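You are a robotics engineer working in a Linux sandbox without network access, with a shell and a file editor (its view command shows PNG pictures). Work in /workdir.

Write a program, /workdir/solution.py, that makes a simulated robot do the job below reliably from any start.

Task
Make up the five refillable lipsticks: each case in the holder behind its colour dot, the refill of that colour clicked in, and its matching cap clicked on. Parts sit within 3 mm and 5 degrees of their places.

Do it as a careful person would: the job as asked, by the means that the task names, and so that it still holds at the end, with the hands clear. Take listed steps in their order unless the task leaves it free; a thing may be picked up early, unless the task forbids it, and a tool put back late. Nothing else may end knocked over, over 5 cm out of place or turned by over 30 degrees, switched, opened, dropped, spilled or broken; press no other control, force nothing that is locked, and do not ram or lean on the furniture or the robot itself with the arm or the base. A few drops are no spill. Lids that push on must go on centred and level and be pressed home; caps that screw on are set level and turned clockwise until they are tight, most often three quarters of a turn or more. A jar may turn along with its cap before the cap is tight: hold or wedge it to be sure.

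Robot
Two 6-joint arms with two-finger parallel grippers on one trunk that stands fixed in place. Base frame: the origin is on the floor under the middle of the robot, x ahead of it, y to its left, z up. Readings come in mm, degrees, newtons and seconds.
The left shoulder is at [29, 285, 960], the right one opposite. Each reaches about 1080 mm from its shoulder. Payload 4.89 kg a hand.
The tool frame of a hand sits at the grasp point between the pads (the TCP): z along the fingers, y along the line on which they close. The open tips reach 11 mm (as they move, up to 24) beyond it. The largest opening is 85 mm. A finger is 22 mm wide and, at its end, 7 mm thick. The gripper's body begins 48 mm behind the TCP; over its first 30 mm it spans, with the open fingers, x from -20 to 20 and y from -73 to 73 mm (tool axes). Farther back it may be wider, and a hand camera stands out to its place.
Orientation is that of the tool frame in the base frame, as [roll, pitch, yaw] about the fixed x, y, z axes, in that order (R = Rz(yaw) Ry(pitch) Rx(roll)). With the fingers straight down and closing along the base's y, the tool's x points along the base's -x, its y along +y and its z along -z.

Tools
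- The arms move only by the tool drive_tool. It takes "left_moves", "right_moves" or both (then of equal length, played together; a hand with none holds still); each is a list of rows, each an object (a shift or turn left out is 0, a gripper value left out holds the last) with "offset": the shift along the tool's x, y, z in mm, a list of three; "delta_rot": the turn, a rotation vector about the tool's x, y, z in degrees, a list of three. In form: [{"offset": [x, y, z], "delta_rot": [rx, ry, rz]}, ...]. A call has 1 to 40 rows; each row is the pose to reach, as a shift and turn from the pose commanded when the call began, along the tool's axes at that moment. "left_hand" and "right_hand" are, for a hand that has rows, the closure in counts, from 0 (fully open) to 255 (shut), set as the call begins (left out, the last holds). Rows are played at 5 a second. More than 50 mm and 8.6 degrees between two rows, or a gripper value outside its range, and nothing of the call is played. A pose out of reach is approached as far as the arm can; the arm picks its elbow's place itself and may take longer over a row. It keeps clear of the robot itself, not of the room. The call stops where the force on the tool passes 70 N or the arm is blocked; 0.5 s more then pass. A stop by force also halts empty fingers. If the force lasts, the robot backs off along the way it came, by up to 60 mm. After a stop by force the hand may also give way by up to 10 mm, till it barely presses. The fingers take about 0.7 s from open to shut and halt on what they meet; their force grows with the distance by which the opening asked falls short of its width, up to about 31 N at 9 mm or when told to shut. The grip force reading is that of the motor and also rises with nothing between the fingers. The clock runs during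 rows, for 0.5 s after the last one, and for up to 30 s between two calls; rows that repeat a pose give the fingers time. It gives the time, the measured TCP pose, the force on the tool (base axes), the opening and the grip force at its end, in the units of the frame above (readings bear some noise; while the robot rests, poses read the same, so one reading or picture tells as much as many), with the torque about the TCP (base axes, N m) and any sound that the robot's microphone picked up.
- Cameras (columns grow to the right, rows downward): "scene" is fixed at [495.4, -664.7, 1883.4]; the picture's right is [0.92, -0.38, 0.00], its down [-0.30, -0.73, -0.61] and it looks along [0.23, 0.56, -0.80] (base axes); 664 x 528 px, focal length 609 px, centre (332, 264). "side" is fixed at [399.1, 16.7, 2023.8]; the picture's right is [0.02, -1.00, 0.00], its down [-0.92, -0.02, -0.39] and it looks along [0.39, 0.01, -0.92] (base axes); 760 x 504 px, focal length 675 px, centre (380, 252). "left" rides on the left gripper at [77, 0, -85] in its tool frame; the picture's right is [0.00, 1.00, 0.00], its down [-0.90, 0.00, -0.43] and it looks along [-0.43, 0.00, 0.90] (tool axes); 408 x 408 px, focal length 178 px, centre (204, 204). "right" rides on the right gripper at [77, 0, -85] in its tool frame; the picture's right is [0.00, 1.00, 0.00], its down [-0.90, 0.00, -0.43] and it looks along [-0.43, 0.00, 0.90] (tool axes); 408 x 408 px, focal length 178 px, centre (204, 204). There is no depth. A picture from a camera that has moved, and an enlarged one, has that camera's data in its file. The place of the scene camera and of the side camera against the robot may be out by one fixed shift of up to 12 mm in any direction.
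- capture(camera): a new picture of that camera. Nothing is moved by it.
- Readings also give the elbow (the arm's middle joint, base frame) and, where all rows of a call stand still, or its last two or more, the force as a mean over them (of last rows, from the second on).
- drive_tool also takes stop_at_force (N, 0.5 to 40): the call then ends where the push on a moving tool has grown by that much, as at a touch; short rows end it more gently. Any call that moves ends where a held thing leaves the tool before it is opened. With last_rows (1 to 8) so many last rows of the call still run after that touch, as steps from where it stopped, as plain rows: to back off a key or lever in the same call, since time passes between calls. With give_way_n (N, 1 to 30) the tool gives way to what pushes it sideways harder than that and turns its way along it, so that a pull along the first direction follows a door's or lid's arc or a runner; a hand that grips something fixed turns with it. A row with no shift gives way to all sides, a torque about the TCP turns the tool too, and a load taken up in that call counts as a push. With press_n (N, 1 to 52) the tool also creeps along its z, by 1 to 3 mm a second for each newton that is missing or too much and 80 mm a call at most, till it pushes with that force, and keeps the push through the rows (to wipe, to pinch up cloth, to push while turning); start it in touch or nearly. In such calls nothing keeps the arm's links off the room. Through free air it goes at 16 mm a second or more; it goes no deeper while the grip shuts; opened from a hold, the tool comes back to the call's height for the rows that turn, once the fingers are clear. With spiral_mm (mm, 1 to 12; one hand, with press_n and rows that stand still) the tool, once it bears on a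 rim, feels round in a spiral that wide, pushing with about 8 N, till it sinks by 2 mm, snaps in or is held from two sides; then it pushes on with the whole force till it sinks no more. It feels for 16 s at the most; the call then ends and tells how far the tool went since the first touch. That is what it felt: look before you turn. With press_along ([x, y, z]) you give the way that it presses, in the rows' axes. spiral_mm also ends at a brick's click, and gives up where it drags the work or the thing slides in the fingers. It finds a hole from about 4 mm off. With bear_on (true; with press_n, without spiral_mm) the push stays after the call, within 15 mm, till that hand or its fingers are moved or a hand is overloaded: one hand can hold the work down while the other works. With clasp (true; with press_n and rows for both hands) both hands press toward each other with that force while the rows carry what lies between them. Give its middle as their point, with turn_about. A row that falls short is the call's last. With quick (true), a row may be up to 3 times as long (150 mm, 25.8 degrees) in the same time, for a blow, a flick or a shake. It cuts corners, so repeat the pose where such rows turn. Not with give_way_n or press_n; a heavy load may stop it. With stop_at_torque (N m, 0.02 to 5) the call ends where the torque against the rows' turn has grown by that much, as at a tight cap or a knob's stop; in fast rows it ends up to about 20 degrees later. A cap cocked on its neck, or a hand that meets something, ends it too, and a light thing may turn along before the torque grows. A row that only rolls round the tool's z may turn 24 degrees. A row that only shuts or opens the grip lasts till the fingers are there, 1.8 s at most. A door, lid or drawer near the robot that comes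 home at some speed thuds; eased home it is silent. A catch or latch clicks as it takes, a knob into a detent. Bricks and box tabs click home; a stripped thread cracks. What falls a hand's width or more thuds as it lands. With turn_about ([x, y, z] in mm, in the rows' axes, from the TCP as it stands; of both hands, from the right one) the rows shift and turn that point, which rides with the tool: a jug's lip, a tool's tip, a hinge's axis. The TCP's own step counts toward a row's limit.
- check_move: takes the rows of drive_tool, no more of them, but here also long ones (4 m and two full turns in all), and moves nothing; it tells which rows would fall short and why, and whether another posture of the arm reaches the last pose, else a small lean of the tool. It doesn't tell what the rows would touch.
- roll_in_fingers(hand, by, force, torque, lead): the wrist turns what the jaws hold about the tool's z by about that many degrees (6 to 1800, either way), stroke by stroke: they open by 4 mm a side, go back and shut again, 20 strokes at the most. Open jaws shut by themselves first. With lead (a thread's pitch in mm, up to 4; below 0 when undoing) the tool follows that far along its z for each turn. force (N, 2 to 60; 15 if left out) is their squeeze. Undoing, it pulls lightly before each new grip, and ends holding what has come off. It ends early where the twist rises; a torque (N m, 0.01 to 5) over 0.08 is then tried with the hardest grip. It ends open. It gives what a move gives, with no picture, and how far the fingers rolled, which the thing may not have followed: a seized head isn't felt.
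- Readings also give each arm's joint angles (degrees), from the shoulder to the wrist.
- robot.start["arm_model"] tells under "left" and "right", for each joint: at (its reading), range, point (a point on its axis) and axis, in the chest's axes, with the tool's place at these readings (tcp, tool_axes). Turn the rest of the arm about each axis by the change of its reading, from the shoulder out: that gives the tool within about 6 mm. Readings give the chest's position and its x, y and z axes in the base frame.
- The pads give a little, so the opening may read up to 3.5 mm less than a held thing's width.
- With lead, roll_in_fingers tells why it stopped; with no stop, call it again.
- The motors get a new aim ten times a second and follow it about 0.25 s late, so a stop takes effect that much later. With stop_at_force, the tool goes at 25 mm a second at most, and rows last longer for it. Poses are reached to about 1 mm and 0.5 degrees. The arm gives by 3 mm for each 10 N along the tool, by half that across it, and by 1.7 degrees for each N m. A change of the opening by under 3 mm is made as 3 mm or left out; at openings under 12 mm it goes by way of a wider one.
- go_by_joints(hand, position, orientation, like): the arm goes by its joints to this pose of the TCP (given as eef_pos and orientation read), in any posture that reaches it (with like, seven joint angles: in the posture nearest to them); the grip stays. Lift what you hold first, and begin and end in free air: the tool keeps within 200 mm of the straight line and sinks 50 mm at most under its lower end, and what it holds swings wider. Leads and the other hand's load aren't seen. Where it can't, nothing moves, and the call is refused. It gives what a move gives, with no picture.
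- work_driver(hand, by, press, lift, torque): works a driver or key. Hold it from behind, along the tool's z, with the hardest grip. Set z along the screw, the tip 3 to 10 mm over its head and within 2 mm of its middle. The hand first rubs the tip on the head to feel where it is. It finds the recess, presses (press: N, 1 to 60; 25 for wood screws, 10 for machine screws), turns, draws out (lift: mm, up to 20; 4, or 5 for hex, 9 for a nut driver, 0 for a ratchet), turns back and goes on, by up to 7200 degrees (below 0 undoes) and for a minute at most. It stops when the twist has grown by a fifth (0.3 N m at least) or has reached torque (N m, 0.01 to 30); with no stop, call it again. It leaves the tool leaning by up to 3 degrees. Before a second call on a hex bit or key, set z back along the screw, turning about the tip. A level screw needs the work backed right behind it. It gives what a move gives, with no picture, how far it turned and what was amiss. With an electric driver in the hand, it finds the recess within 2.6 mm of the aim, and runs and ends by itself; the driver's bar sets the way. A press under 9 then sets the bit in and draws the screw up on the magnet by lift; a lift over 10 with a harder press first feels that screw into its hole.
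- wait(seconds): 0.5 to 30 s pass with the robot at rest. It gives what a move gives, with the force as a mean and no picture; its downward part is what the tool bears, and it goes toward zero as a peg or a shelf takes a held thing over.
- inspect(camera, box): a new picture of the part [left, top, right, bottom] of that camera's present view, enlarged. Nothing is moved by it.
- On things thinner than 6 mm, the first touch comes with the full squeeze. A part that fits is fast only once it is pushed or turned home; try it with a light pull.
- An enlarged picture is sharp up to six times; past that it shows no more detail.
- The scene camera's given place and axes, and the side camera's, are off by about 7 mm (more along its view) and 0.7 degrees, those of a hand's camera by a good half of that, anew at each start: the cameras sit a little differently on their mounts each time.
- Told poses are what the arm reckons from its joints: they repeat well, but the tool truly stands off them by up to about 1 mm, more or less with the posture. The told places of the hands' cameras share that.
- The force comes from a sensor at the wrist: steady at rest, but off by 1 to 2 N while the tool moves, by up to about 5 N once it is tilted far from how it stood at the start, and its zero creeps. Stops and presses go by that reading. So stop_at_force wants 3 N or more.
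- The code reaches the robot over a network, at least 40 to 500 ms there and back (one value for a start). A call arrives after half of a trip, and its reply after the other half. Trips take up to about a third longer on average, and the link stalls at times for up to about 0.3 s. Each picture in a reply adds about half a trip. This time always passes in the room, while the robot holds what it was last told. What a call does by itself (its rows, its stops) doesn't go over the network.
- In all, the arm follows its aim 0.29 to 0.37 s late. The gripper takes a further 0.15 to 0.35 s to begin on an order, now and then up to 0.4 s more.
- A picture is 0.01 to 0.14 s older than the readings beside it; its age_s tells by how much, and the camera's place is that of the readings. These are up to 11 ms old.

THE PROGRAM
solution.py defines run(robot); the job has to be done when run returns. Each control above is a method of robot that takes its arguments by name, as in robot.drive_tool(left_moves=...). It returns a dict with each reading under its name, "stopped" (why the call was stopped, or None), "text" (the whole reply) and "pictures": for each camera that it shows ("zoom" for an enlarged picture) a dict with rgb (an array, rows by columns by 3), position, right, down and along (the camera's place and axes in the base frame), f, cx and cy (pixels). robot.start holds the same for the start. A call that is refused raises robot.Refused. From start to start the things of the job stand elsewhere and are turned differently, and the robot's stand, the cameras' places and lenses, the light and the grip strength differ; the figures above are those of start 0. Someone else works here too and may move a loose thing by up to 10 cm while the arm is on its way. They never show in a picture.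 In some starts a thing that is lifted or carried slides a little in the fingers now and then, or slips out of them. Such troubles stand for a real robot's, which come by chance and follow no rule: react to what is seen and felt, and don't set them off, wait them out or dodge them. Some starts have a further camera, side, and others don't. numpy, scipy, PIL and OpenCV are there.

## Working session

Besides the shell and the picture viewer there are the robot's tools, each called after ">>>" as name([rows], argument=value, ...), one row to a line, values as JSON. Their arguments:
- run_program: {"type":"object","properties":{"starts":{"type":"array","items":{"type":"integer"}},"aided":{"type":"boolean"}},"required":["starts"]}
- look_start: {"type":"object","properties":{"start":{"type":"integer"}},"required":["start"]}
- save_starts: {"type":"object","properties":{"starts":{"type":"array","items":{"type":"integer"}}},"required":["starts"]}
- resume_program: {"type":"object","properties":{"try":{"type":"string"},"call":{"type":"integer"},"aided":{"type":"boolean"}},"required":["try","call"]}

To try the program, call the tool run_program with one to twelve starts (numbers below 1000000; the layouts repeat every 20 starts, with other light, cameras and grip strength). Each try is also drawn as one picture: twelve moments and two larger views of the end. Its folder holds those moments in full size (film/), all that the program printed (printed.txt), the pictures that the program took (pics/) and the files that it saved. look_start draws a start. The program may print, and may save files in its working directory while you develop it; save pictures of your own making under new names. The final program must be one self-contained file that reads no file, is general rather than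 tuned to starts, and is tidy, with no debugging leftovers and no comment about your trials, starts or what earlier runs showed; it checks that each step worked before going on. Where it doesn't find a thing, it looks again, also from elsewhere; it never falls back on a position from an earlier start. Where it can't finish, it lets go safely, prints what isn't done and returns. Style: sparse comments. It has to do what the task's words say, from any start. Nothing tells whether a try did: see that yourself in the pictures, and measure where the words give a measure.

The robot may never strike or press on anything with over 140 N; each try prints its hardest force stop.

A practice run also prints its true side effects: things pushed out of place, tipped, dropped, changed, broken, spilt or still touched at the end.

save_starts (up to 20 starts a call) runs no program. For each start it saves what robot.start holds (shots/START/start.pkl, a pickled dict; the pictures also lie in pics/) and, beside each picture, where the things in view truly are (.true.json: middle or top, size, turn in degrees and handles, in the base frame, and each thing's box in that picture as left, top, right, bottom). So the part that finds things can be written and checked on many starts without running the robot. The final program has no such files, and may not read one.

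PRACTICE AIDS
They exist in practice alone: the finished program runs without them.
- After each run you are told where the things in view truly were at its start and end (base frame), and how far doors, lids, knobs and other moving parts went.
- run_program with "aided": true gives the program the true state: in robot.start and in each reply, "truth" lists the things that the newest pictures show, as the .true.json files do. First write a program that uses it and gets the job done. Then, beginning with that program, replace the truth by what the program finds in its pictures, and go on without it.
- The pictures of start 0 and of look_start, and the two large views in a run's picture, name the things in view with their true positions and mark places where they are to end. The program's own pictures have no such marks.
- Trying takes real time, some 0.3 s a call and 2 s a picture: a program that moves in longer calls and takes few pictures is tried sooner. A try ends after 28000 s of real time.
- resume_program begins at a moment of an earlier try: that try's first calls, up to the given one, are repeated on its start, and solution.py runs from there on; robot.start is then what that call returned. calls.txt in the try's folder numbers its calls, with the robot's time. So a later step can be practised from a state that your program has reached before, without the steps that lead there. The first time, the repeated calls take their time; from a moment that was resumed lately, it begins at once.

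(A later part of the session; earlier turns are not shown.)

```bash
cd /workdir && ls && cat build.py && cat stub.py && wc -l src/*
```

```text
__pycache__
build.py
dbg.py
devlib.py
lip.py
mont.py
pics
runs
shots
solution.py
src
start0
stub.py
v
import glob
open('/workdir/lip.py','w').write(''.join(open(f).read() for f in sorted(glob.glob('/workdir/src/*.py'))))
import sys, pickle, time, traceback, zlib
sys.path.insert(0, '/workdir')
import numpy as np
import lip
np.set_printoptions(precision=2, suppress=True, linewidth=200)

class Rec:
    def __init__(self, robot):
        self._r = robot; self.Refused = robot.Refused; self.n = 0; self.t = 0
        self.f = open('rec.pkl', 'wb'); self.log = open('dev.txt', 'w')
        self.truth = {}; self.note(robot.start)
        pickle.dump(('start', {}, robot.start), self.f)
        self.start = {k: v for k, v in robot.start.items() if k != 'truth'}
    def note(self, r):
        for t in r.get('truth') or []:
            old = self.truth.get(t['name'])
            if old and (np.abs(np.subtract(old['centre'], t['centre'])).max() > 2 or abs(old['tilt']-t['tilt']) > 2) and 'lipstick' in t['name']:
                self.say('      TRUE', t['name'], t['centre'], t['yaw'], t['tilt'])
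            self.truth[t['name']] = t
    def say(self, *a):
        print(f'[{self.n} {self.t:.0f}s]', *[round(float(x), 2) if isinstance(x, (float, np.floating)) else x for x in a], file=self.log, flush=True)
    def __getattr__(self, name):
        def call(**kw):
            self.n += 1
            r = getattr(self._r, name)(**kw)
            pickle.dump((name, kw, r), self.f); self.f.flush()
            self.t = r.get('t', self.t)
            if r.get('stopped') or r.get('heard'):
                self.say('    ', name, 'STOP' if r.get('stopped') else '', str(r.get('stopped') or '')[:150].replace('the force on the tool changed by as much as was asked; the commanded pose now lies on the row\'s line, as far along as', 'touch'), r.get('heard', ''))
            self.note(r)
            return {k: v for k, v in r.items() if k != 'truth'}
        return call

def run(robot):
    rec = Rec(robot)
    lip.trace = lambda *a: rec.say(*a) if a[0] not in ('views', 'dots') else None
    lip.print = lambda *a: (rec.say('PRINT', *a), print(*a))
    t = time.time()
    try:
        lip.run(rec)
    except Exception:
        rec.say(traceback.format_exc()); print(traceback.format_exc()[-600:])
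    rec.say('END real', time.time() - t, 'cpu', time.process_time())
  164 src/a_base.py
   43 src/b_kit.py
  181 src/c_view.py
  171 src/d_arm.py
  190 src/e_scene.py
  162 src/f_job.py
  911 total
```

```bash
cd /workdir && cat src/a_base.py src/b_kit.py src/c_view.py
```

```text
"""Makes up five refillable lipsticks: cases into the holder, refills into the cases, caps on.

Lengths are in mm and angles in degrees; a pose is a 4 x 4 matrix in the base frame.
A part's own frame has its origin in the middle of its foot and z along its axis.
"""
from functools import cache
from itertools import product

import cv2
import numpy as np
from scipy.optimize import least_squares, linear_sum_assignment
from scipy.spatial.transform import Rotation

HANDS = ('left', 'right')
KINDS = ('case', 'refill', 'cap')
UP = np.array([0., 0., 1.])


class Retry(Exception):
    """A step did not work out; the scene has to be looked at again."""


def unit(v):
    return v / (np.linalg.norm(v, axis=-1, keepdims=True) + 1e-12)


def ramp(x, low, high):
    return np.clip((x - low) / (high - low), 0, 1)


def wrap(angle, period=360):
    return (angle + period / 2) % period - period / 2


def pose(rotation, position):
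    T = np.eye(4)
    T[:3, :3], T[:3, 3] = rotation, position
    return T


def shift(x=0, y=0, z=0):
    return pose(np.eye(3), (x, y, z))


def turn(x=0, y=0, z=0):
    return pose(cv2.Rodrigues(np.radians([x, y, z]))[0], 0)


def inv(T):
    return pose(T[:3, :3].T, -T[:3, :3].T @ T[:3, 3])


def rotvec(T):
    return Rotation.from_matrix(T[:3, :3]).as_rotvec(degrees=True)


def place(T, points):
    return np.asarray(points, float) @ T[:3, :3].T + T[:3, 3]


def yaw_of(T):
    return np.degrees(np.arctan2(T[1, 0] - T[0, 1], T[0, 0] + T[1, 1]))


def tilt_of(T):
    return np.degrees(np.arccos(np.clip(T[2, 2], -1, 1)))


def grid(*axes):
    return np.stack(np.meshgrid(*axes, indexing='ij'), -1).reshape(-1, len(axes))


def cells(low, high, step):
    n = max(1, round((high - low) / step))
    return low + (np.arange(n) + .5) * (high - low) / n


# Shapes

def square(half_x, half_y=None, x=0, y=0):
    return np.array([[1, -1], [1, 1], [-1, 1], [-1, -1]]) * [half_x, half_y or half_x] + [x, y]


def circle(radius, x=0, y=0, sides=20):
    a = np.arange(sides) * 2 * np.pi / sides
    return radius * np.c_[np.cos(a), np.sin(a)] + [x, y]


def sides_of(outline):
    for a, b in zip(outline, np.roll(outline, -1, 0)):
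        length = np.linalg.norm(b - a)
        along = np.r_[b - a, 0] / length
        yield np.r_[a, 0], along, np.cross(along, UP), length


class Solid:
    """A convex prism, given by its corners and its bounding planes."""

    def __init__(self, corners, planes):
        self.corners, self.planes = corners, planes
        self.middle = corners.mean(0)
        self.radius = np.linalg.norm(corners - self.middle, axis=1).max()

    @classmethod
    def prism(cls, outline, low, high):
        planes = [np.r_[out, -out @ start] for start, _, out, _ in sides_of(outline)]
        corners = [[x, y, z] for x, y in outline for z in (low, high)]
        return cls(np.array(corners, float), np.array(planes + [[0, 0, 1, -high], [0, 0, -1, low]]))

    def at(self, T):
        return Solid(place(T, self.corners), self.planes @ inv(T))

    def distance(self, points):
        return (points @ self.planes[:, :3].T + self.planes[:, 3]).max(-1)


class Model:
    """A rigid thing: its solids, the edges that show in a picture and its painted skin."""

    def __init__(self, step):
        self.step, self.solids = step, []
        self.edges = np.zeros((0, 13))  # point, tangent, normals of both faces, 1 if only an outline
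        self.skin = np.zeros((0, 7))  # point, normal, area
        self.paint = np.zeros(0, int)

    def loop(self, outline, z, normal, wall=False):
        for start, along, out, length in sides_of(outline):
            other = out if wall else normal
            self.edges = np.vstack([self.edges] + [
                np.r_[start + along * s + UP * z, along, other if normal is None else normal, other, 0]
                for s in cells(0, length, self.step / 2)])
        return self

    def coat(self, points, normal, area, paint):
        rows = np.c_[points, np.tile(np.r_[normal, area], (len(points), 1))]
        self.skin = np.vstack([self.skin, rows])
        self.paint = np.r_[self.paint, [paint] * len(points)].astype(int)

    def patch(self, outline, z, normal, paint, holes=()):
        xs, ys = (cells(a, b, self.step) for a, b in zip(outline.min(0), outline.max(0)))
        points = grid(xs, ys, [z])
        keep = Solid.prism(outline, z - 1, z + 1).distance(points) < 0
        for hole in holes:
            keep &= Solid.prism(hole, z - 1, z + 1).distance(points) > 0
        self.coat(points[keep], normal, np.ptp(outline, axis=0).prod() / len(points), paint)
        return self

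    def prism(self, outline, low, high, paint):
        self.solids.append(Solid.prism(outline, low, high))
        sides = list(sides_of(outline))
        for k, (start, along, out, length) in enumerate(sides):
            self.edges = np.vstack([self.edges] + [
                np.r_[start + UP * z, UP, out, sides[k - 1][2], len(sides) > 4]
                for z in cells(low, high, self.step / 2)])
            if paint is not None:
                sz = grid(cells(0, length, self.step), cells(low, high, self.step))
                self.coat(start + sz[:, :1] * along + sz[:, 1:] * UP, out, length * (high - low) / len(sz), paint)
        return self

    def at(self, T):
        return [solid.at(T) for solid in self.solids]


COLOUR, GOLD, CLEAR, WOOD, GREY, DARK = range(6)

HALF = 11.4
LENGTH = {'case': 34, 'refill': 65, 'cap': 51}
WIDTH = {'case': 23, 'refill': 16, 'cap': 23}
HOLDER_HEIGHT, RACK_HEIGHT, BOARD_THICKNESS = 27, 18, 9
SEAT = {'case': -15, 'refill': -2.6, 'cap': 19.2}  # height of a fitted part's foot over the holder's top
POCKET_X, DOT_X, POCKET_Y = 6, -18.3, (92, 46, 0, -46, -92)
BOARD_OUTLINE, HOLDER_OUTLINE, RACK_OUTLINE = square(95, 400), square(29.8, 117.7), square(45, 115, y=-265)


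def make_models():
    body, bore = square(HALF), circle(8.2)
    case = Model(4.5).prism(body, 0, 30.5, COLOUR).prism(body, 30.5, 34, GOLD)
    case.loop(body, 0, -UP, True).loop(body, 30.5, None, True).loop(body, 34, UP, True).loop(bore, 34, UP)
    case.patch(body, 0, -UP, COLOUR).patch(body, 34, UP, GOLD, [bore])

    cap = Model(4.5).prism(body, 0, 42, CLEAR).prism(body, 42, 51, COLOUR)
    cap.loop(body, 0, -UP, True).loop(body, 42, None, True).loop(body, 51, UP, True).patch(body, 51, UP, COLOUR)

    sleeve, band, bullet = circle(7.8), circle(8), circle(6.2)
    refill = Model(4.5).prism(sleeve, 0, 35.4, COLOUR).prism(band, 35.4, 45, GOLD).prism(bullet, 46, 57, COLOUR)
    refill.loop(sleeve, 0, -UP, True).loop(band, 35.4, None, True).loop(band, 45, None, True)
    refill.loop(bullet, 46, None, True).patch(sleeve, 0, -UP, COLOUR).patch(bullet, 59, UP, COLOUR)
    refill.solids.append(Solid.prism(circle(5.5), 57, 65))

    holder = Model(4).prism(HOLDER_OUTLINE, -HOLDER_HEIGHT, 0, None)
    holder.edges = holder.edges[:0]
    holder.loop(HOLDER_OUTLINE, 0, UP)
    for y in POCKET_Y:
        dot = circle(7.5, DOT_X, y)
        holder.loop(dot, 0, UP).loop(square(12.1, x=POCKET_X, y=y), 0, UP)
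        holder.patch(dot, 0, UP, COLOUR).patch(circle(11.5, DOT_X, y), 0, UP, GREY, [circle(8.5, DOT_X, y)])

    board = Model(16).prism(BOARD_OUTLINE, -BOARD_THICKNESS, 0, None).prism(RACK_OUTLINE, 0, RACK_HEIGHT, None)
    board.edges = board.edges[:0]
    board.loop(BOARD_OUTLINE, 0, UP).loop(RACK_OUTLINE, RACK_HEIGHT, UP)
    board.patch(BOARD_OUTLINE, 0, UP, WOOD, [HOLDER_OUTLINE, RACK_OUTLINE])
    board.patch(HOLDER_OUTLINE, HOLDER_HEIGHT, UP, GREY).patch(RACK_OUTLINE, RACK_HEIGHT, UP, DARK)
    board.patch(square(125, 430), -BOARD_THICKNESS, UP, GREY, [BOARD_OUTLINE])
    return {'case': case, 'cap': cap, 'refill': refill, 'holder': holder, 'board': board}


MODELS = make_models()


# Seeing

WOOD_TINT = np.array([1.2, 1, .76])


def told_camera(picture):
    u, _, vt = np.linalg.svd(np.c_[picture['right'], picture['down'], picture['along']])
    return pose(u @ vt, picture['position'])


def grey_balance(rgb):
    pixels = rgb.reshape(-1, 3).astype(float)
    pixels = pixels[(pixels.min(1) > 40) & (pixels.max(1) < 250)]
    return np.median(pixels / pixels[:, 1:2], 0) if len(pixels) > 100 else np.ones(3)


class View:
    """One picture, with a soft map for each paint and the depth of what is known to be in it."""

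    def __init__(self, picture, cast, fix=np.eye(4)):
        self.told = told_camera(picture)
        self.camera = self.told @ fix
        self.f, self.centre = picture['f'], np.array([picture['cx'], picture['cy']]) - .5
        self.raw = picture['rgb']
        self.size = np.array(self.raw.shape[1::-1])
        self.depth = np.full(self.raw.shape[:2], np.inf, np.float32)
        self.balance(cast)

    def balance(self, cast):
        self.rgb = cv2.GaussianBlur((self.raw / cast).astype(np.float32), (0, 0), .8)
        r, g, b = cv2.split(self.rgb)
        value = self.rgb.max(-1)
        redness, warmth = (r - 2 * g + b) / (value + 20), (r - b) / (value + 20)
        colour = ramp(redness, .05, .13)
        grey = (1 - colour) * ramp(warmth, .24, .14)
        gold = ramp(redness, -.05, -.13) * ramp(warmth, .3, .45)
        clear = (1 - colour) * ramp(warmth, .36, .22)
        dark = (1 - colour) * ramp(value / np.percentile(value, 80), .7, .5)
        self.maps = np.stack([colour, gold, clear, 1 - colour - grey, grey, dark])
        self.hue = np.degrees(np.arctan2(np.sqrt(3) * (g - b), 2 * r - g - b))

    @property
    def eye(self):
        return self.camera[:3, 3]

    def project(self, points):
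        local = (points - self.eye) @ self.camera[:3, :3]
        depth = np.maximum(local[..., 2], 1e-3)
        return self.centre + self.f * local[..., :2] / depth[..., None], depth

    def rays(self, pixels):
        flat = (pixels - self.centre) / self.f
        return np.concatenate([flat, np.ones_like(flat[..., :1])], -1) @ self.camera[:3, :3].T

    def hit(self, pixels, z):
        rays = self.rays(pixels)
        return self.eye + rays * (z - self.eye[2]) / np.minimum(rays[..., 2:], -1e-3)

    def index(self, pixels):
        column, row = np.moveaxis(np.clip(np.rint(pixels), 0, self.size - 1).astype(int), -1, 0)
        return row, column

    def shows(self, pixels, depth, blockers=None):
        inside = ((pixels > 1) & (pixels < self.size - 2)).all(-1) & (depth > 1)
        return inside & (depth < (self.depth if blockers is None else blockers)[self.index(pixels)] + 4)

    def render(self, solids):
        """Depth picture of the solids, a little fattened."""
        small = np.full((self.size[::-1] + 1) // 2, np.inf, np.float32)
        for solid in solids:
            pixels = self.project(solid.corners)[0] / 2
            u0, v0 = np.clip(pixels.min(0), 0, small.shape[::-1]).astype(int)
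            u1, v1 = np.clip(pixels.max(0) + 2, 0, small.shape[::-1]).astype(int)
            if u0 >= u1 or v0 >= v1:
                continue
            rays = self.rays(np.dstack(np.meshgrid(np.arange(u0, u1), np.arange(v0, v1))) * 2 + .5)
            slope = rays @ solid.planes[:, :3].T + 1e-9
            reach = -(solid.planes @ np.r_[self.eye, 1]) / slope
            enter, leave = np.where(slope < 0, reach, 0).max(-1), np.where(slope > 0, reach, np.inf).min(-1)
            small[v0:v1, u0:u1] = np.minimum(small[v0:v1, u0:u1], np.where(enter < leave, enter, np.inf))
        full = cv2.resize(small, tuple(self.size.tolist()), interpolation=cv2.INTER_NEAREST)
        return cv2.erode(full, np.ones((3, 3), np.uint8))


def paint_score(views, model, poses, offsets=np.zeros((1, 3)), maps=None):
    """For each pose and offset: the skin area (mm2) seen in its paint, and all the skin area seen."""
    good, seen = np.zeros((2, len(poses), len(offsets)))
    for k, T in enumerate(poses):
        points, normals = place(T, model.skin[:, :3]), model.skin[:, 3:6] @ T[:3, :3].T
        for view in views:
            area = model.skin[:, 6] * (unit(view.eye - points) * normals).sum(1)
            area *= np.where((model.paint == CLEAR) | (model.paint == GOLD), .3, 1)
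            front = area > 0
            pixels, depth = view.project(points[front] + offsets[:, None])
            weight = area[front] * view.shows(pixels, depth)
            good[k] += (weight * (maps[view] if maps else view.maps)[(model.paint[front], *view.index(pixels))]).sum(1)
            seen[k] += weight.sum(1)
    return good, seen


def best_pose(views, model, poses, offsets, maps=None):
    good, seen = paint_score(views, model, poses, offsets, maps)
    score = 2 * good - seen
    k, j = np.unravel_index(score.argmax(), score.shape)
    return shift(*offsets[j]) @ poses[k], score[k, j], good[k, j] / (seen[k, j] + 1)


def edge_evidence(view, model, T, reach):
    """Looks across each visible model edge; gives the offsets (mm) and strengths of what it finds."""
    points = place(T, model.edges[:, :3])
    along, first, second = (model.edges[:, k:k + 3] @ T[:3, :3].T for k in (3, 6, 9))
    ray = unit(points - view.eye)
    first, second = (first * ray).sum(1) < 0, (second * ray).sum(1) < 0
    across = np.cross(along, ray)
    pixels, depth = view.project(points)
    keep = np.where(model.edges[:, 12] > 0, first != second, first | second)
    keep &= view.shows(pixels, depth) & (np.linalg.norm(across, axis=1) > .3)
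    points, along, across = points[keep], along[keep], unit(across[keep])
    if len(points) < 5:
        return None
    step = max(.6 * np.median(depth[keep]) / view.f, .15)
    count = int(reach / step) + 3
    offsets = np.arange(-count, count + 1) * step
    profile = 0
    for slide in (-2 * step, 0, 2 * step):
        pixels = view.project((points + slide * along)[:, None] + offsets[:, None] * across[:, None])[0]
        profile += cv2.remap(view.rgb, pixels.astype(np.float32), None, cv2.INTER_LINEAR, borderMode=cv2.BORDER_REPLICATE) / 3
    change = (profile[:, 2:] - profile[:, :-2]) / (profile.mean((1, 2), keepdims=True) + 30)
    light = change.mean(-1, keepdims=True)
    slope = np.linalg.norm(light + 3 * (change - light), axis=-1)
    before, here, after = slope[:, :-2], slope[:, 1:-1], slope[:, 2:]
    peak = (here > before) & (here >= after)
    found = offsets[2:-2] + step * np.where(peak, .5 * (before - after) / (before - 2 * here + after - 1e-9), 0)
    return points, across, found, peak * here ** 2 / (here ** 2 + .08 ** 2), step


def align(views, model, T, freedom, reach=3., axes=np.eye(3)):
    """Fits the model's edges; freedom is the spread allowed for shifts and turns along the axes.

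    Gives the pose and the share of the edges that the pictures bear out."""
    pivot = place(T, np.mean([solid.middle for solid in model.solids], 0))
    freedom, start, motion, support = np.array(freedom, float), T, np.zeros(6), 0
    for span in (reach, reach / 2, 1.):
        evidence = [e for e in (edge_evidence(view, model, T, span) for view in views) if e]
        if not evidence:
            break
        rows = [np.c_[across @ axes, np.radians(np.cross(points - pivot, across) @ axes)] * freedom
                for points, across, *_ in evidence]
        before = motion
        for spread in np.geomspace(span / 2, span / 5, 6):
            normal, target, shares = np.eye(6), np.zeros(6), []
            for J, (_, _, found, strength, step) in zip(rows, evidence):
                sigma = max(spread, 1.2 * step)
                weight = strength * np.exp(-.5 * ((found - (J @ (motion - before))[:, None]) / sigma) ** 2)
                shares.append(weight.max(1))
                weight = weight / (weight.sum(1, keepdims=True) + .3) / (2 * sigma) ** 2
                normal += J.T @ (J * weight.sum(1, keepdims=True))
                target += J.T @ (weight * (found + (J @ before)[:, None])).sum(1)
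            motion = np.linalg.solve(normal, target)
        move, spin = (motion * freedom).reshape(2, 3) @ axes.T
        T = shift(*(pivot + move)) @ turn(*spin) @ shift(*-pivot) @ start
        support = np.concatenate(shares).mean()
    return T, support


def find_board(views):
    """Coarse pose of the kit's board: z up, x away from the robot, the rack on its -y side."""
    model, best = MODELS['board'], (None, 0, 0)
    sparse = Model(0)
    sparse.skin, sparse.paint = model.skin[::5], model.paint[::5]
    offsets = grid(np.arange(450, 1101, 25), np.arange(-400, 401, 25), [0])
    for z in (700, 760, 820):
        found = best_pose(views, sparse, [shift(z=z) @ turn(z=a) for a in range(-40, 41, 8)], offsets)
        best = max(best, found, key=lambda b: b[1])
    T = best[0]
    for step in (16, 8, 4) if T is not None else ():
        near = np.arange(-2, 3) * step
        T, _, fill = best_pose(views, model, [T @ turn(z=a / 6) for a in near], grid(near, near, near))
    return T if T is not None and fill > .6 else None
```

```bash
cd /workdir && cat src/d_arm.py src/e_scene.py
```

```text
# Moving

DOWN = np.diag([-1., 1, -1, 1])
SHUT, OPEN = 0, 85
TIP = 24  # how far the nearly shut fingers reach beyond the TCP


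def upright_tool(yaw=0, lean=0):
    """Fingers down, the camera on the robot's side at yaw 0; a lean lifts the fingers away from that side."""
    return turn(z=yaw) @ turn(y=-lean) @ DOWN


def lean_of(tool):
    return tilt_of(tool @ DOWN)


def gripper_boxes(gap):
    """Boxes (low corner, high corner) in the tool frame; the first four are the slim ends of the fingers."""
    inner, tip = gap / 2, TIP + .3 - 13.3 * (gap / OPEN) ** 3
    boxes = []
    for half, near, far, top, end in ((11, 0, 7.5, -38, 0), (7.5, 7.5, 14, -40, -7), (15, -1, 31, -56, -39)):
        for side in (1, -1):
            ys = sorted([side * (inner + near), side * (inner + far)])
            boxes.append(((-half, ys[0], tip + top), (half, ys[1], tip + end)))
    wide = 64 + gap / 7
    return boxes + [((-20, -wide, -100), (20, wide, -48)), ((-16, -wide + 12, -48), (16, wide - 12, tip - 56)),
                    ((-38, -38, -240), (38, 38, -100)), ((-56, -20, -124), (-30, 20, -80))]


@cache
def gripper_solids(gap):
    return [Solid.prism(square((b[0] - a[0]) / 2, (b[1] - a[1]) / 2, (a[0] + b[0]) / 2, (a[1] + b[1]) / 2), a[2], b[2])
            for k, (a, b) in enumerate(gripper_boxes(gap)) if k != 7]


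@cache
def gripper_points(gap):
    clouds = []
    for k, (low, high) in enumerate(gripper_boxes(gap) + [((60, -22, -120), (102, 22, -76))]):
        step = 5.5 if k < 4 else 14
        cloud = grid(*(np.linspace(a, b, int(np.ceil(abs(b - a) / step)) + 1) for a, b in zip(low, high)))
        clouds.append(cloud[((cloud == low) | (cloud == high)).any(1)])
    return np.vstack(clouds)


class Arm:
    def __init__(self, robot, side):
        self.robot, self.side = robot, side
        start = robot.start
        model = start['arm_model'][side]
        chest = pose(np.transpose(start['chest axes']), start['chest position'])
        self.used = np.ptp(model['range'], axis=1) > 0
        self.home, self.limits = np.array(model['at'])[self.used], np.array(model['range'])[self.used]
        self.points = place(chest, model['point'])[self.used]
        self.axes = unit(np.array(model['axis'])[self.used] @ chest[:3, :3].T)
        self.rest = chest @ pose(np.transpose(model['tool_axes']), model['tcp'])
        self.base = self.points[0]
        self.offset = np.eye(4)  # from this arm's own reckoning to the frame that both arms share
        self.read(start)
        self.picture = start['pictures'].get(side) or robot.capture(camera=side)['pictures'][side]
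        self.mount = inv(self.tool) @ told_camera(self.picture)
        self.fix, self.cast = np.eye(4), grey_balance(self.picture['rgb'])
        self.parking = shift(self.base[0] + 420, self.base[1], self.base[2] + 80) @ DOWN

    def read(self, reply):
        rotation = Rotation.from_euler('xyz', reply[self.side + '_orientation'], degrees=True).as_matrix()
        self.reckoned = pose(rotation, reply[self.side + '_eef_pos'])
        self.gap = reply[self.side + '_finger_gap']
        self.joints = np.array(reply[self.side + '_joint angles'])[self.used]

    @property
    def tool(self):
        return self.offset @ self.reckoned

    def forward(self, joints):
        T, points, axes = np.eye(4), [], []
        for point, axis, angle in zip(self.points, self.axes, np.radians(joints - self.home)):
            points.append(place(T, point))
            axes.append(T[:3, :3] @ axis)
            rotation = cv2.Rodrigues(axis * angle)[0]
            T = T @ pose(rotation, point - rotation @ point)
        return T @ self.rest, np.array(points), np.array(axes)

    def solve(self, tool, floor=-np.inf):
        """Joint angles for the pose, or None if it is near the arm's limits or puts the wrist near the floor."""
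        joints = self.home.copy()
        for _ in range(40):
            now, points, axes = self.forward(joints)
            error = np.r_[tool[:3, 3] - now[:3, 3], 200 * np.radians(rotvec(tool @ inv(now)))]
            if np.linalg.norm(error) < .5:
                joints[-1] = wrap(joints[-1])
                free = (joints > self.limits[:, 0] + 14).all() and (joints < self.limits[:, 1] - 14).all()
                return joints if free and points[2:, 2].min() > floor + 95 else None
            J = np.c_[np.cross(axes, now[:3, 3] - points), 200 * axes]
            step = np.degrees(np.linalg.solve(J @ J.T + 25 * np.eye(6), J @ error))
            joints = np.maximum(joints + step * min(1, 30 / np.abs(step).max()), [-360, -360, 8, -360, -360, -360])
        return None

    def line(self, start, end, step=40):
        """Poses along a straight way, with the wrist rolling the way that its joint allows."""
        yaws = [yaw_of(T @ DOWN) for T in (start, end)]
        tilts = [rotvec(T @ DOWN @ turn(z=-yaw)) for T, yaw in zip((start, end), yaws)]
        swing = wrap(yaws[1] - yaws[0])
        if abs(swing) > 15:
            a, b = self.solve(start), self.solve(end)
            if b is not None:
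                rough = ((b - (self.joints if a is None else a)) * self.axes[:, 2])[[0, -1]].sum()
                swing = rough + wrap(swing - rough)
        way, tilt = end[:3, 3] - start[:3, 3], tilts[1] - tilts[0]
        count = int(max(np.linalg.norm(way) / step, (abs(swing) + np.linalg.norm(tilt)) / min(8, step / 4))) + 1
        return [shift(*(start[:3, 3] + s * way)) @ turn(*(tilts[0] + s * tilt)) @ turn(z=yaws[0] + s * swing) @ DOWN
                for s in np.arange(1, count + 1) / count]

    def drive(self, poses, gap=None, **options):
        """Plays the poses; gives what was heard and why it stopped, if it did."""
        heard = ''
        if gap is not None:
            options[self.side + '_hand'] = 255 if gap == SHUT else int(np.clip(3 * (OPEN - gap), 0, 255))
        while poses:
            steps = [inv(self.tool) @ T for T in poses[:40]]
            count = next((k for k, T in enumerate(steps) if np.linalg.norm(rotvec(T)) > 160), len(steps))
            rows = [{'offset': T[:3, 3].tolist(), 'delta_rot': rotvec(T).tolist()} for T in steps[:count]]
            try:
                reply = self.robot.drive_tool(**{self.side + '_moves': rows}, **options)
            except self.robot.Refused as refusal:
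                raise Retry(f'a move was refused: {refusal}')
            self.read(reply)
            heard += str(reply.get('heard', ''))
            if reply['stopped']:
                return heard, reply['stopped']
            poses = poses[count:]
        return heard, None

    def go(self, *targets, step=40, **options):
        poses, last = [], self.tool
        for target in targets:
            poses += self.line(last, target, step) + [target]
            last = target
        return self.drive(poses, **options)

    def grip(self, gap):
        self.drive([self.tool], gap)

    def press(self, force, rows=3, **options):
        along = self.tool[:3, :3].T @ -UP
        return self.drive([self.tool] * rows, press_n=force, press_along=along.tolist(), **options)

    def view_pose(self, target, yaw, lean, slant, distance):
        """A pose that sees the target from that distance, slant degrees off the tool's z."""
        tool = upright_tool(yaw, lean)
        spot = (self.mount @ self.fix)[:3, 3] + place(turn(y=-slant), distance * UP)
        return shift(*(target - place(tool, spot))) @ tool

    def look(self, points):
        """A picture enlarged to the points."""
        whole = View(self.picture, self.cast)
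        whole.camera = self.tool @ self.mount @ self.fix
        pixels = np.clip(whole.project(np.asarray(points, float))[0], 0, whole.size)
        side = int(np.clip(np.ptp(pixels, axis=0).max(), whole.size.min() / 6, whole.size.min()))
        left, top = np.clip((pixels.min(0) + pixels.max(0) - side) / 2, 0, whole.size - side).astype(int).tolist()
        if side > .9 * whole.size.min():
            picture = self.robot.capture(camera=self.side)['pictures'][self.side]
        else:
            picture = self.robot.inspect(camera=self.side, box=[left, top, left + side, top + side])['pictures']['zoom']
        view = View(picture, self.cast)
        view.camera = self.offset @ view.told @ self.fix
        view.tool = self.offset @ view.told @ inv(self.mount)
        view.fingers = view.depth = view.render([solid.at(view.tool) for solid in gripper_solids(round(self.gap))])
        return view


# The scene

PALETTE = {'red': (1.0, .17, .19), 'pink': (1.3, .62, .85), 'orange': (1.3, .55, .22), 'purple': (.48, .22, .62),
           'brown': (.6, .36, .27)}


class Part:
    def __init__(self, kind, colour):
        self.kind, self.colour, self.model = kind, colour, MODELS[kind]
        self.pose = self.last_seen = None
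        self.fitted, self.failures = False, 0

    def __str__(self):
        return f'{self.colour} {self.kind}'


def ball(centre, radius):
    return centre + radius * np.vstack([np.eye(3), -np.eye(3)])


def middle(kind, T):
    return place(T, UP * LENGTH[kind] / 2)


def tints(views, model, T):
    """The colour of each well seen face, relative to the board's brightness."""
    skin = model.skin[model.paint == COLOUR]
    points, normals = place(T, skin[:, :3]), skin[:, 3:6] @ T[:3, :3].T
    faces = np.abs(skin[:, 3:6]).argmax(1) * 2 + (skin[:, 3:6].sum(1) > 0)
    found = []
    for view in views:
        pixels, depth = view.project(points)
        seen = view.shows(pixels, depth) & ((unit(view.eye - points) * normals).sum(1) > .25)
        wood = view.rgb[..., 1][view.maps[WOOD] > .9]
        level = np.percentile(wood, 70) if len(wood) > 2000 else .7 * np.percentile(view.rgb[..., 1], 80)
        for face in np.unique(faces[seen]):
            samples = view.rgb[view.index(pixels[seen & (faces == face)])]
            if len(samples) > 3:
                found.append(np.median(samples, 0) / level)
    return np.reshape(found, (-1, 3))


def colour_costs(samples):
    """How badly each colour of the palette explains the samples, given any shade and white glare."""
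    costs = []
    for tint in PALETTE.values():
        shade, glare = grid(np.linspace(-1.2, .5, 18), np.r_[0, np.geomspace(.005, 1, 20)]).T
        looks = (np.exp(shade)[:, None] ** 2.2 * np.power(tint, 2.2) + glare[:, None]) ** (1 / 2.2)
        error = (np.linalg.norm(samples[:, None] - looks, axis=-1) / (.05 * samples.max(1, keepdims=True) + .01)) ** 2
        error += ((shade + .2) / .35) ** 2 + 6 * np.sqrt(glare)
        costs.append(np.log1p(error.min(1)).mean() if len(samples) else 5.)
    return np.array(costs)


def attitudes(kind):
    """The ways a part can rest, as poses about its middle, each with the height of that middle."""
    centred = shift(z=-LENGTH[kind] / 2)
    ends = [0] if kind == 'refill' else [0, 180]
    ways = [(LENGTH[kind] / 2, [turn(z=a) @ turn(y=end) @ centred for a in range(0, 1 if kind == 'refill' else 90, 15)])
            for end in ends]
    return ways + [(WIDTH[kind] / 2, [turn(z=a) @ turn(y=90) @ centred for a in range(0, 360, 15)])]


RESTING, FREE = (3, 3, .3, .2, .2, 8), (3, 3, 3, 8, 8, 8)


class Scene:
    """Where the kit and its parts are, as far as is known."""

    def __init__(self, board):
        self.board, self.holder = board, board @ shift(z=HOLDER_HEIGHT)
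        self.pockets = {}
        self.parts = {(kind, colour): Part(kind, colour) for kind in KINDS for colour in PALETTE}

    @property
    def table(self):
        return self.board[2, 3] - BOARD_THICKNESS

    def furniture(self):
        table = Solid.prism(square(400, 900), -60, -BOARD_THICKNESS).at(self.board)
        return [table] + MODELS['board'].at(self.board) + MODELS['holder'].at(self.holder)

    def part_solids(self, but=()):
        return [solid for part in self.parts.values() if part.pose is not None and part not in but
                for solid in part.model.at(part.pose)]

    def ground(self, point):
        probe = np.r_[point[:2], 0]
        tops = [solid.corners[:, 2].max() for solid in self.furniture()[1:] if solid.distance(probe + solid.middle * UP) < 0]
        return max(tops, default=self.table)

    def seat(self, part):
        return self.holder @ shift(POCKET_X, self.pockets[part.colour], SEAT[part.kind])

    def cover(self, view, but=()):
        """Tells the view what may hide the parts in `but`."""
        view.depth = np.minimum(view.fingers, view.render(self.furniture()[2:] + self.part_solids(but)))

    def locate_holder(self, view, spread):
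        """The holder's pose as this view alone has it, or None."""
        T, model = self.holder, MODELS['holder']
        view.depth = np.minimum(view.fingers, view.render(self.part_solids()))
        while spread > 1:
            near = np.linspace(-spread, spread, 2 * min(int(spread / 3) + 2, 12) + 1)
            poses = [T @ turn(z=a * spread) for a in (-.2, -.1, 0, .1, .2)]
            T, _, fill = best_pose([view], model, poses, grid(near, near, [-spread / 2, 0, spread / 2]))
            spread /= 4
        T, support = align([view], model, T, (3, 3, 5, .3, .3, 2))
        return T if support > .3 and fill > .6 else None

    def in_work_area(self, point):
        x, y, _ = place(inv(self.board), point)
        return -330 < x < 170 and abs(y) < 520

    def explain(self, views, seed, hue, kinds):
        """The part and resting pose that best explain a patch of colour on the ray `seed`."""
        maps = {}
        for view in views:
            maps[view] = view.maps.copy()
            maps[view][COLOUR] *= ramp(np.abs(wrap(view.hue - hue)), 30, 15)
        guesses = []
        coarse, fine = np.arange(-15, 16, 5), np.arange(-3, 3.1, 1.5)
        for kind in kinds:
            model = MODELS[kind]
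            for height, poses in attitudes(kind):
                painted = np.mean([place(T, model.skin[model.paint == COLOUR, :3]) for T in poses], (0, 1))[2] + height
                floors = {self.ground(seed(self.board[2, 3] + painted + rise)) for rise in (-9, 0, 18, 27)}
                if height > 15 and self.holder[2, 3] - max(floors) < 1:
                    floors.add(self.holder[2, 3] + SEAT['case'])
                if height > 30 and max(floors) > self.board[2, 3]:
                    floors.add(self.board[2, 3])
                for floor in floors:
                    spot = np.r_[seed(floor + painted)[:2], floor + height]
                    starts = [shift(*(spot - place(T, model.skin[model.paint == COLOUR, :3]).mean(0) * [1, 1, 0])) @ T
                              for T in poses]
                    guesses.append((kind, *best_pose(views, model, starts, grid(coarse, coarse, [0]), maps)))
        results = []
        for kind, T, *_ in sorted(guesses, key=lambda g: -g[2])[:4]:
            model = MODELS[kind]
            about = shift(*place(T, model.skin[model.paint == COLOUR, :3]).mean(0))
            flips = (0, 180) if kind == 'cap' and abs(T[2, 2]) < .5 else (0,)
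            for flip in flips:
                poses = [about @ turn(z=flip + a) @ inv(about) @ T for a in (-10, -5, 0, 5, 10)]
                U = best_pose(views, model, poses, grid(fine, fine, [0]), maps)[0]
                U, support = align(views, model, U, RESTING)
                _, score, fill = best_pose(views, model, [U], np.zeros((1, 3)), maps)
                results.append((score * (support + .2), kind, U, fill, support))
        return max(results, key=lambda r: r[0])

    def detect(self, views):
        """Finds the loose parts that the views show; gives (kind, pose, colour costs) for each."""
        dots = [Solid.prism(circle(9, DOT_X, y), -1, .5).at(self.holder) for y in POCKET_Y]
        kinds = [kind for kind in KINDS if not all(self.parts[kind, colour].fitted for colour in PALETTE)]
        left, found = {}, []

        def account_for(solids):
            for view in views:
                depth = view.render(solids)
                view.depth = np.minimum(view.depth, depth)
                left[view] &= ~np.isfinite(cv2.erode(depth, np.ones((5, 5), np.uint8)))

        for view in views:
            self.cover(view)
            pixels = np.dstack(np.meshgrid(*map(np.arange, view.size)))
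            x, y, _ = np.moveaxis(place(inv(self.board), view.hit(pixels, self.board[2, 3] + 25)), -1, 0)
            left[view] = (view.maps[COLOUR] > .8) & ~np.isfinite(view.fingers) & (-330 < x) & (x < 170) & (np.abs(y) < 520)
        account_for(dots + self.part_solids())
        for _ in range(30):
            patches = []
            for view, (low, high) in product(views, ((-110, -55), (-55, -12), (-12, 8), (8, 32))):
                mask = (left[view] & (view.hue > low) & (view.hue <= high)).astype(np.uint8)
                count, labels, stats, centres = cv2.connectedComponentsWithStats(
                    cv2.morphologyEx(mask, cv2.MORPH_OPEN, np.ones((3, 3), np.uint8)))
                for k in range(1, count):
                    scale = view.project(view.hit(centres[k], self.board[2, 3] + 25))[1] / view.f
                    patches.append((stats[k, 4] * scale ** 2, view, labels, k, centres[k]))
            area, view, labels, k, centre = max(patches, key=lambda p: p[0], default=[0] * 5)
            if area < 70 or not kinds:
                break
            _, kind, T, fill, support = self.explain(views, lambda z: view.hit(centre, z), np.median(view.hue[labels == k]), kinds)
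            before = left[view][labels == k].sum()
            trace('detect', kind, middle(kind, T), tilt_of(T), area, fill, support)
            if fill > .65 and support > .25 and all(np.linalg.norm(middle(kind, T) - middle(*f[:2])) > 13 for f in found):
                found.append((kind, T, colour_costs(tints(views, MODELS[kind], T)), tints(views, MODELS[kind], T)))
                account_for(MODELS[kind].at(T))
            if left[view][labels == k].sum() > .8 * before:
                left[view] &= labels != k
        return found
```

```bash
cd /workdir && cat src/f_job.py; cat dbg.py; cat mont.py
```

```text
# The job

class Job:
    def __init__(self, robot):
        self.robot = robot
        self.arms = [Arm(robot, side) for side in HANDS]
        self.scene = None

    def clearance(self, tool, gap, obstacles, held=None):
        """Least distance from the hand, and the points that it holds, to the obstacles."""
        local = gripper_points(round(gap))
        points = place(tool, local if held is None else np.vstack([local, held]))
        low, high = points.min(0) - 25, points.max(0) + 25
        near = [s for s in obstacles if (s.corners.max(0) > low).all() and (s.corners.min(0) < high).all()]
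        least = min((solid.distance(points).min() for solid in near), default=25)
        x, y, z = place(inv(self.scene.board) @ tool, local[local[:, 2] < -45]).T
        clutter = np.minimum(np.maximum(105 - x, z - 55), np.maximum(np.minimum(165 - x, 520 - np.abs(y)), z - 150))
        return min(least, clutter.min() + 10)

    def travel(self, arm, goal, gap=None, part=None, hold=None):
        """Goes to the goal over whatever stands between, no higher than it has to."""
        for other in self.arms:
            if other is not arm and np.linalg.norm((other.tool - other.parking)[:3, 3]) > 20:
                self.follow(other, other.parking)
        self.follow(arm, goal, gap, part, hold)

    def follow(self, arm, goal, gap=None, part=None, hold=None):
        obstacles = self.scene.furniture() + self.scene.part_solids([part])
        held = None if part is None else place(hold, part.model.edges[::3, :3])
        start, width = arm.tool, max(arm.gap, gap or 0)
        for height in min(start[2, 3], goal[2, 3]) + np.arange(0, 300, 10):
            ends = [shift(z=max(0, height - T[2, 3])) @ T for T in (start, goal)]
            if all(self.clearance(T, width, obstacles, held) > 10 for T in ends[:1] + arm.line(*ends, step=20)):
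                break
        stops = [T for T, end in zip(ends, (start, goal)) if T[2, 3] > end[2, 3]] + [goal]
        _, stopped = arm.go(*stops, gap=gap, step=45 if part is None else 30)
        if stopped:
            raise Retry(stopped)

    def look_from(self, arm, target, radius, yaw, lean, slant, distance):
        """Looks at the target from about that side; the pose is drawn toward the shoulder till it is in reach."""
        tool = arm.view_pose(target, yaw, lean, slant, distance)
        inward = unit((arm.base - tool[:3, 3]) * [1, 1, 0])
        obstacles = self.scene.furniture() + self.scene.part_solids()
        while self.clearance(tool, OPEN, obstacles) < 20:
            tool = shift(z=10) @ tool
        for back in range(0, 151, 25):
            goal = shift(*back * inward) @ tool
            if arm.solve(shift(z=20) @ goal, self.scene.table) is not None:
                self.travel(arm, goal, OPEN)
                return arm.look(ball(target, radius))
        return None

    def heading(self, arm, point):
        way = point - arm.base
        return np.degrees(np.arctan2(way[1], way[0]))

    def find_kit(self):
        pictures = list(self.robot.start['pictures'].values())
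        for _ in range(3):
            board = find_board([View(picture, grey_balance(picture['rgb'])) for picture in pictures])
            if board is not None:
                self.scene = Scene(board)
                return
            for arm in self.arms:
                arm.go(arm.parking @ turn(y=20), gap=OPEN)
            pictures = [self.robot.capture(camera=name)['pictures'][name] for name in ('scene',) + HANDS]
        raise Retry('the kit was not found')

    def find_holder(self, arm, spread):
        scene = self.scene
        for yaw, distance in ((0, 300), (35, 340), (-35, 380)):
            view = self.look_from(arm, scene.holder[:3, 3], 220, yaw, 25, 13, distance)
            holder = view and scene.locate_holder(view, spread)
            if holder is not None:
                scene.holder = shift(*holder[:3, 3]) @ turn(z=yaw_of(holder))
                return view
            spread = 110
        raise Retry('the holder was not found')

    def calibrate(self, arm):
        """Finds how the hand's camera really sits, from several views of the holder; gives the holder's pose."""
        scene, sightings = self.scene, []
        side = np.sign(arm.base[1])
        marks = MODELS['holder'].edges[::15, :3]
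        for yaw, lean, slant in ((0, 35, 15), (0, 0, 5), (60, 0, 10), (130, 0, 10), (120, -25, 10), (0, -10, 10),
                                 (-60, 0, 10), (-70, 25, 15), (60, 25, 15)):
            if len(sightings) >= 7:
                break
            view = self.look_from(arm, place(scene.holder, (0, 25 * side, 0)), 125, yaw * side, lean, slant, 195)
            holder = view and scene.locate_holder(view, 24)
            if holder is not None:
                seen = marks[view.shows(*view.project(place(holder, marks)))]
                sightings.append((view, seen, unit(place(inv(view.camera) @ holder, seen))))
        if len(sightings) < 4:
            raise Retry('the holder was not seen well enough')

        def unpack(x):
            return shift(*x[:3]) @ turn(*x[3:6]), shift(*x[6:9]) @ turn(z=x[9])

        def misfit(x):
            fix, holder = unpack(x)
            errors = [200 * (unit(place(inv(view.told @ fix) @ holder, seen)) - rays) for view, seen, rays in sightings]
            return np.r_[np.vstack(errors).ravel(), x[:3] / 5, x[3:6] * 2]

        guess = np.r_[np.zeros(6), scene.holder[:3, 3], yaw_of(scene.holder)]
        fit = least_squares(misfit, guess, loss='soft_l1', f_scale=.4)
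        trace('calibrate', arm.side, fit.x, fit.fun.std(), len(sightings))
        if np.median(np.abs(fit.fun)) > .6:
            raise Retry('the views of the holder disagree')
        arm.fix, holder = unpack(fit.x)
        views = [view for view, *_ in sightings]
        wood = np.vstack([view.rgb[(view.maps[WOOD] > .5) & (view.raw.max(-1) < 250) & (view.raw.min(-1) > 50)] for view in views])
        arm.cast = arm.cast * np.median(wood / wood[:, 1:2], 0) / WOOD_TINT
        for view in views:
            view.camera = view.told @ arm.fix
            view.balance(arm.cast)
        return holder, views

    def read_dots(self, views):
        dot = Model(2.5).patch(circle(6), 0, UP, COLOUR)
        samples = [tints(views, dot, self.scene.holder @ shift(DOT_X, y)) for y in POCKET_Y]
        trace('dots', samples)
        _, colours = linear_sum_assignment([colour_costs(s) for s in samples])
        self.scene.pockets = {list(PALETTE)[k]: y for k, y in zip(colours, POCKET_Y)}

    def set_up(self):
        self.find_kit()
        scene = self.scene
        first, second = sorted(self.arms, key=lambda arm: np.linalg.norm(arm.base - scene.holder[:3, 3]))
        for arm in self.arms:
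            self.follow(arm, arm.parking, OPEN)
        self.find_holder(first, 48)
        scene.board = scene.holder @ shift(z=-HOLDER_HEIGHT)
        scene.holder, views = self.calibrate(first)
        scene.board = scene.holder @ shift(z=-HOLDER_HEIGHT)
        self.read_dots(views)
        holder, _ = self.calibrate(second)
        second.offset = shift(*(scene.holder - holder)[:3, 3])

    def survey(self, centre, turned=0):
        """Looks over the area about the centre and takes stock of the loose parts in it."""
        scene = self.scene
        arm = min(self.arms, key=lambda arm: np.linalg.norm(arm.base - centre))
        views = [self.look_from(arm, centre, 175, self.heading(arm, centre) / 2 + turned + yaw, lean, slant, 260)
                 for yaw, lean, slant in ((35, 25, 13), (0, 0, 8), (-35, 25, 13))]
        views = [view for view in views if view]
        trace('views', views)
        return scene.detect(views)


def trace(*what):
    pass


def run(robot):
    job = Job(robot)
    job.set_up()
    for y in (-265, 265):
        job.survey(place(job.scene.board, (0, y, 20)))
import sys,pickle,json,glob,time; sys.path.insert(0,'/workdir')
from lip import *
from PIL import Image
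np.set_printoptions(precision=2,suppress=True,linewidth=170)
def draw(view,items,scale=2,solids=()):
    im=cv2.resize(np.ascontiguousarray(view.raw),None,fx=scale,fy=scale,interpolation=cv2.INTER_CUBIC)
    for model,T in items:
        e=edge_evidence(view,model,T,1)
        if e:
            for u,v in (view.project(e[0])[0]+.5)*scale-.5: cv2.circle(im,(int(u*16),int(v*16)),16,(0,255,0),-1,cv2.LINE_AA,4)
    for s in solids:
        px,d=view.project(s.corners)
        if d.min()>5: cv2.polylines(im,[cv2.convexHull(((px+.5)*scale).astype(np.int32))],True,(0,255,255),1)
    return im
def sheet(ims,cols,name='/workdir/v/a.png'):
    ims=list(ims)+[ims[0]*0]*(-len(ims)%cols)
    Image.fromarray(np.vstack([np.hstack(ims[i:i+cols]) for i in range(0,len(ims),cols)])).save(name)
def oldfix(s,h):
    z=pickle.load(open('/workdir/v/cal004.pkl','rb'))[s,h]
    return shift(*z[:3])@turn(*-z[3:6])
import sys
from PIL import Image, ImageDraw
def mont(out, files, cols=3, size=None):
    ims=[Image.open(f).convert('RGB') for f in files]
    if size: ims=[im.resize((size,int(size*im.height/im.width)),Image.LANCZOS) for im in ims]
    w=max(i.width for i in ims); h=max(i.height for i in ims)
    W=Image.new('RGB',(w*cols,h*((len(ims)+cols-1)//cols)))
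    for k,(im,f) in enumerate(zip(ims,files)):
        ImageDraw.Draw(im).text((2,2),f.split('/')[-1][:-4],fill=(255,255,0))
        W.paste(im,((k%cols)*w,(k//cols)*h))
    W.save(out)
if __name__=='__main__':
    mont(sys.argv[1],sys.argv[4:],int(sys.argv[2]),int(sys.argv[3]))
```

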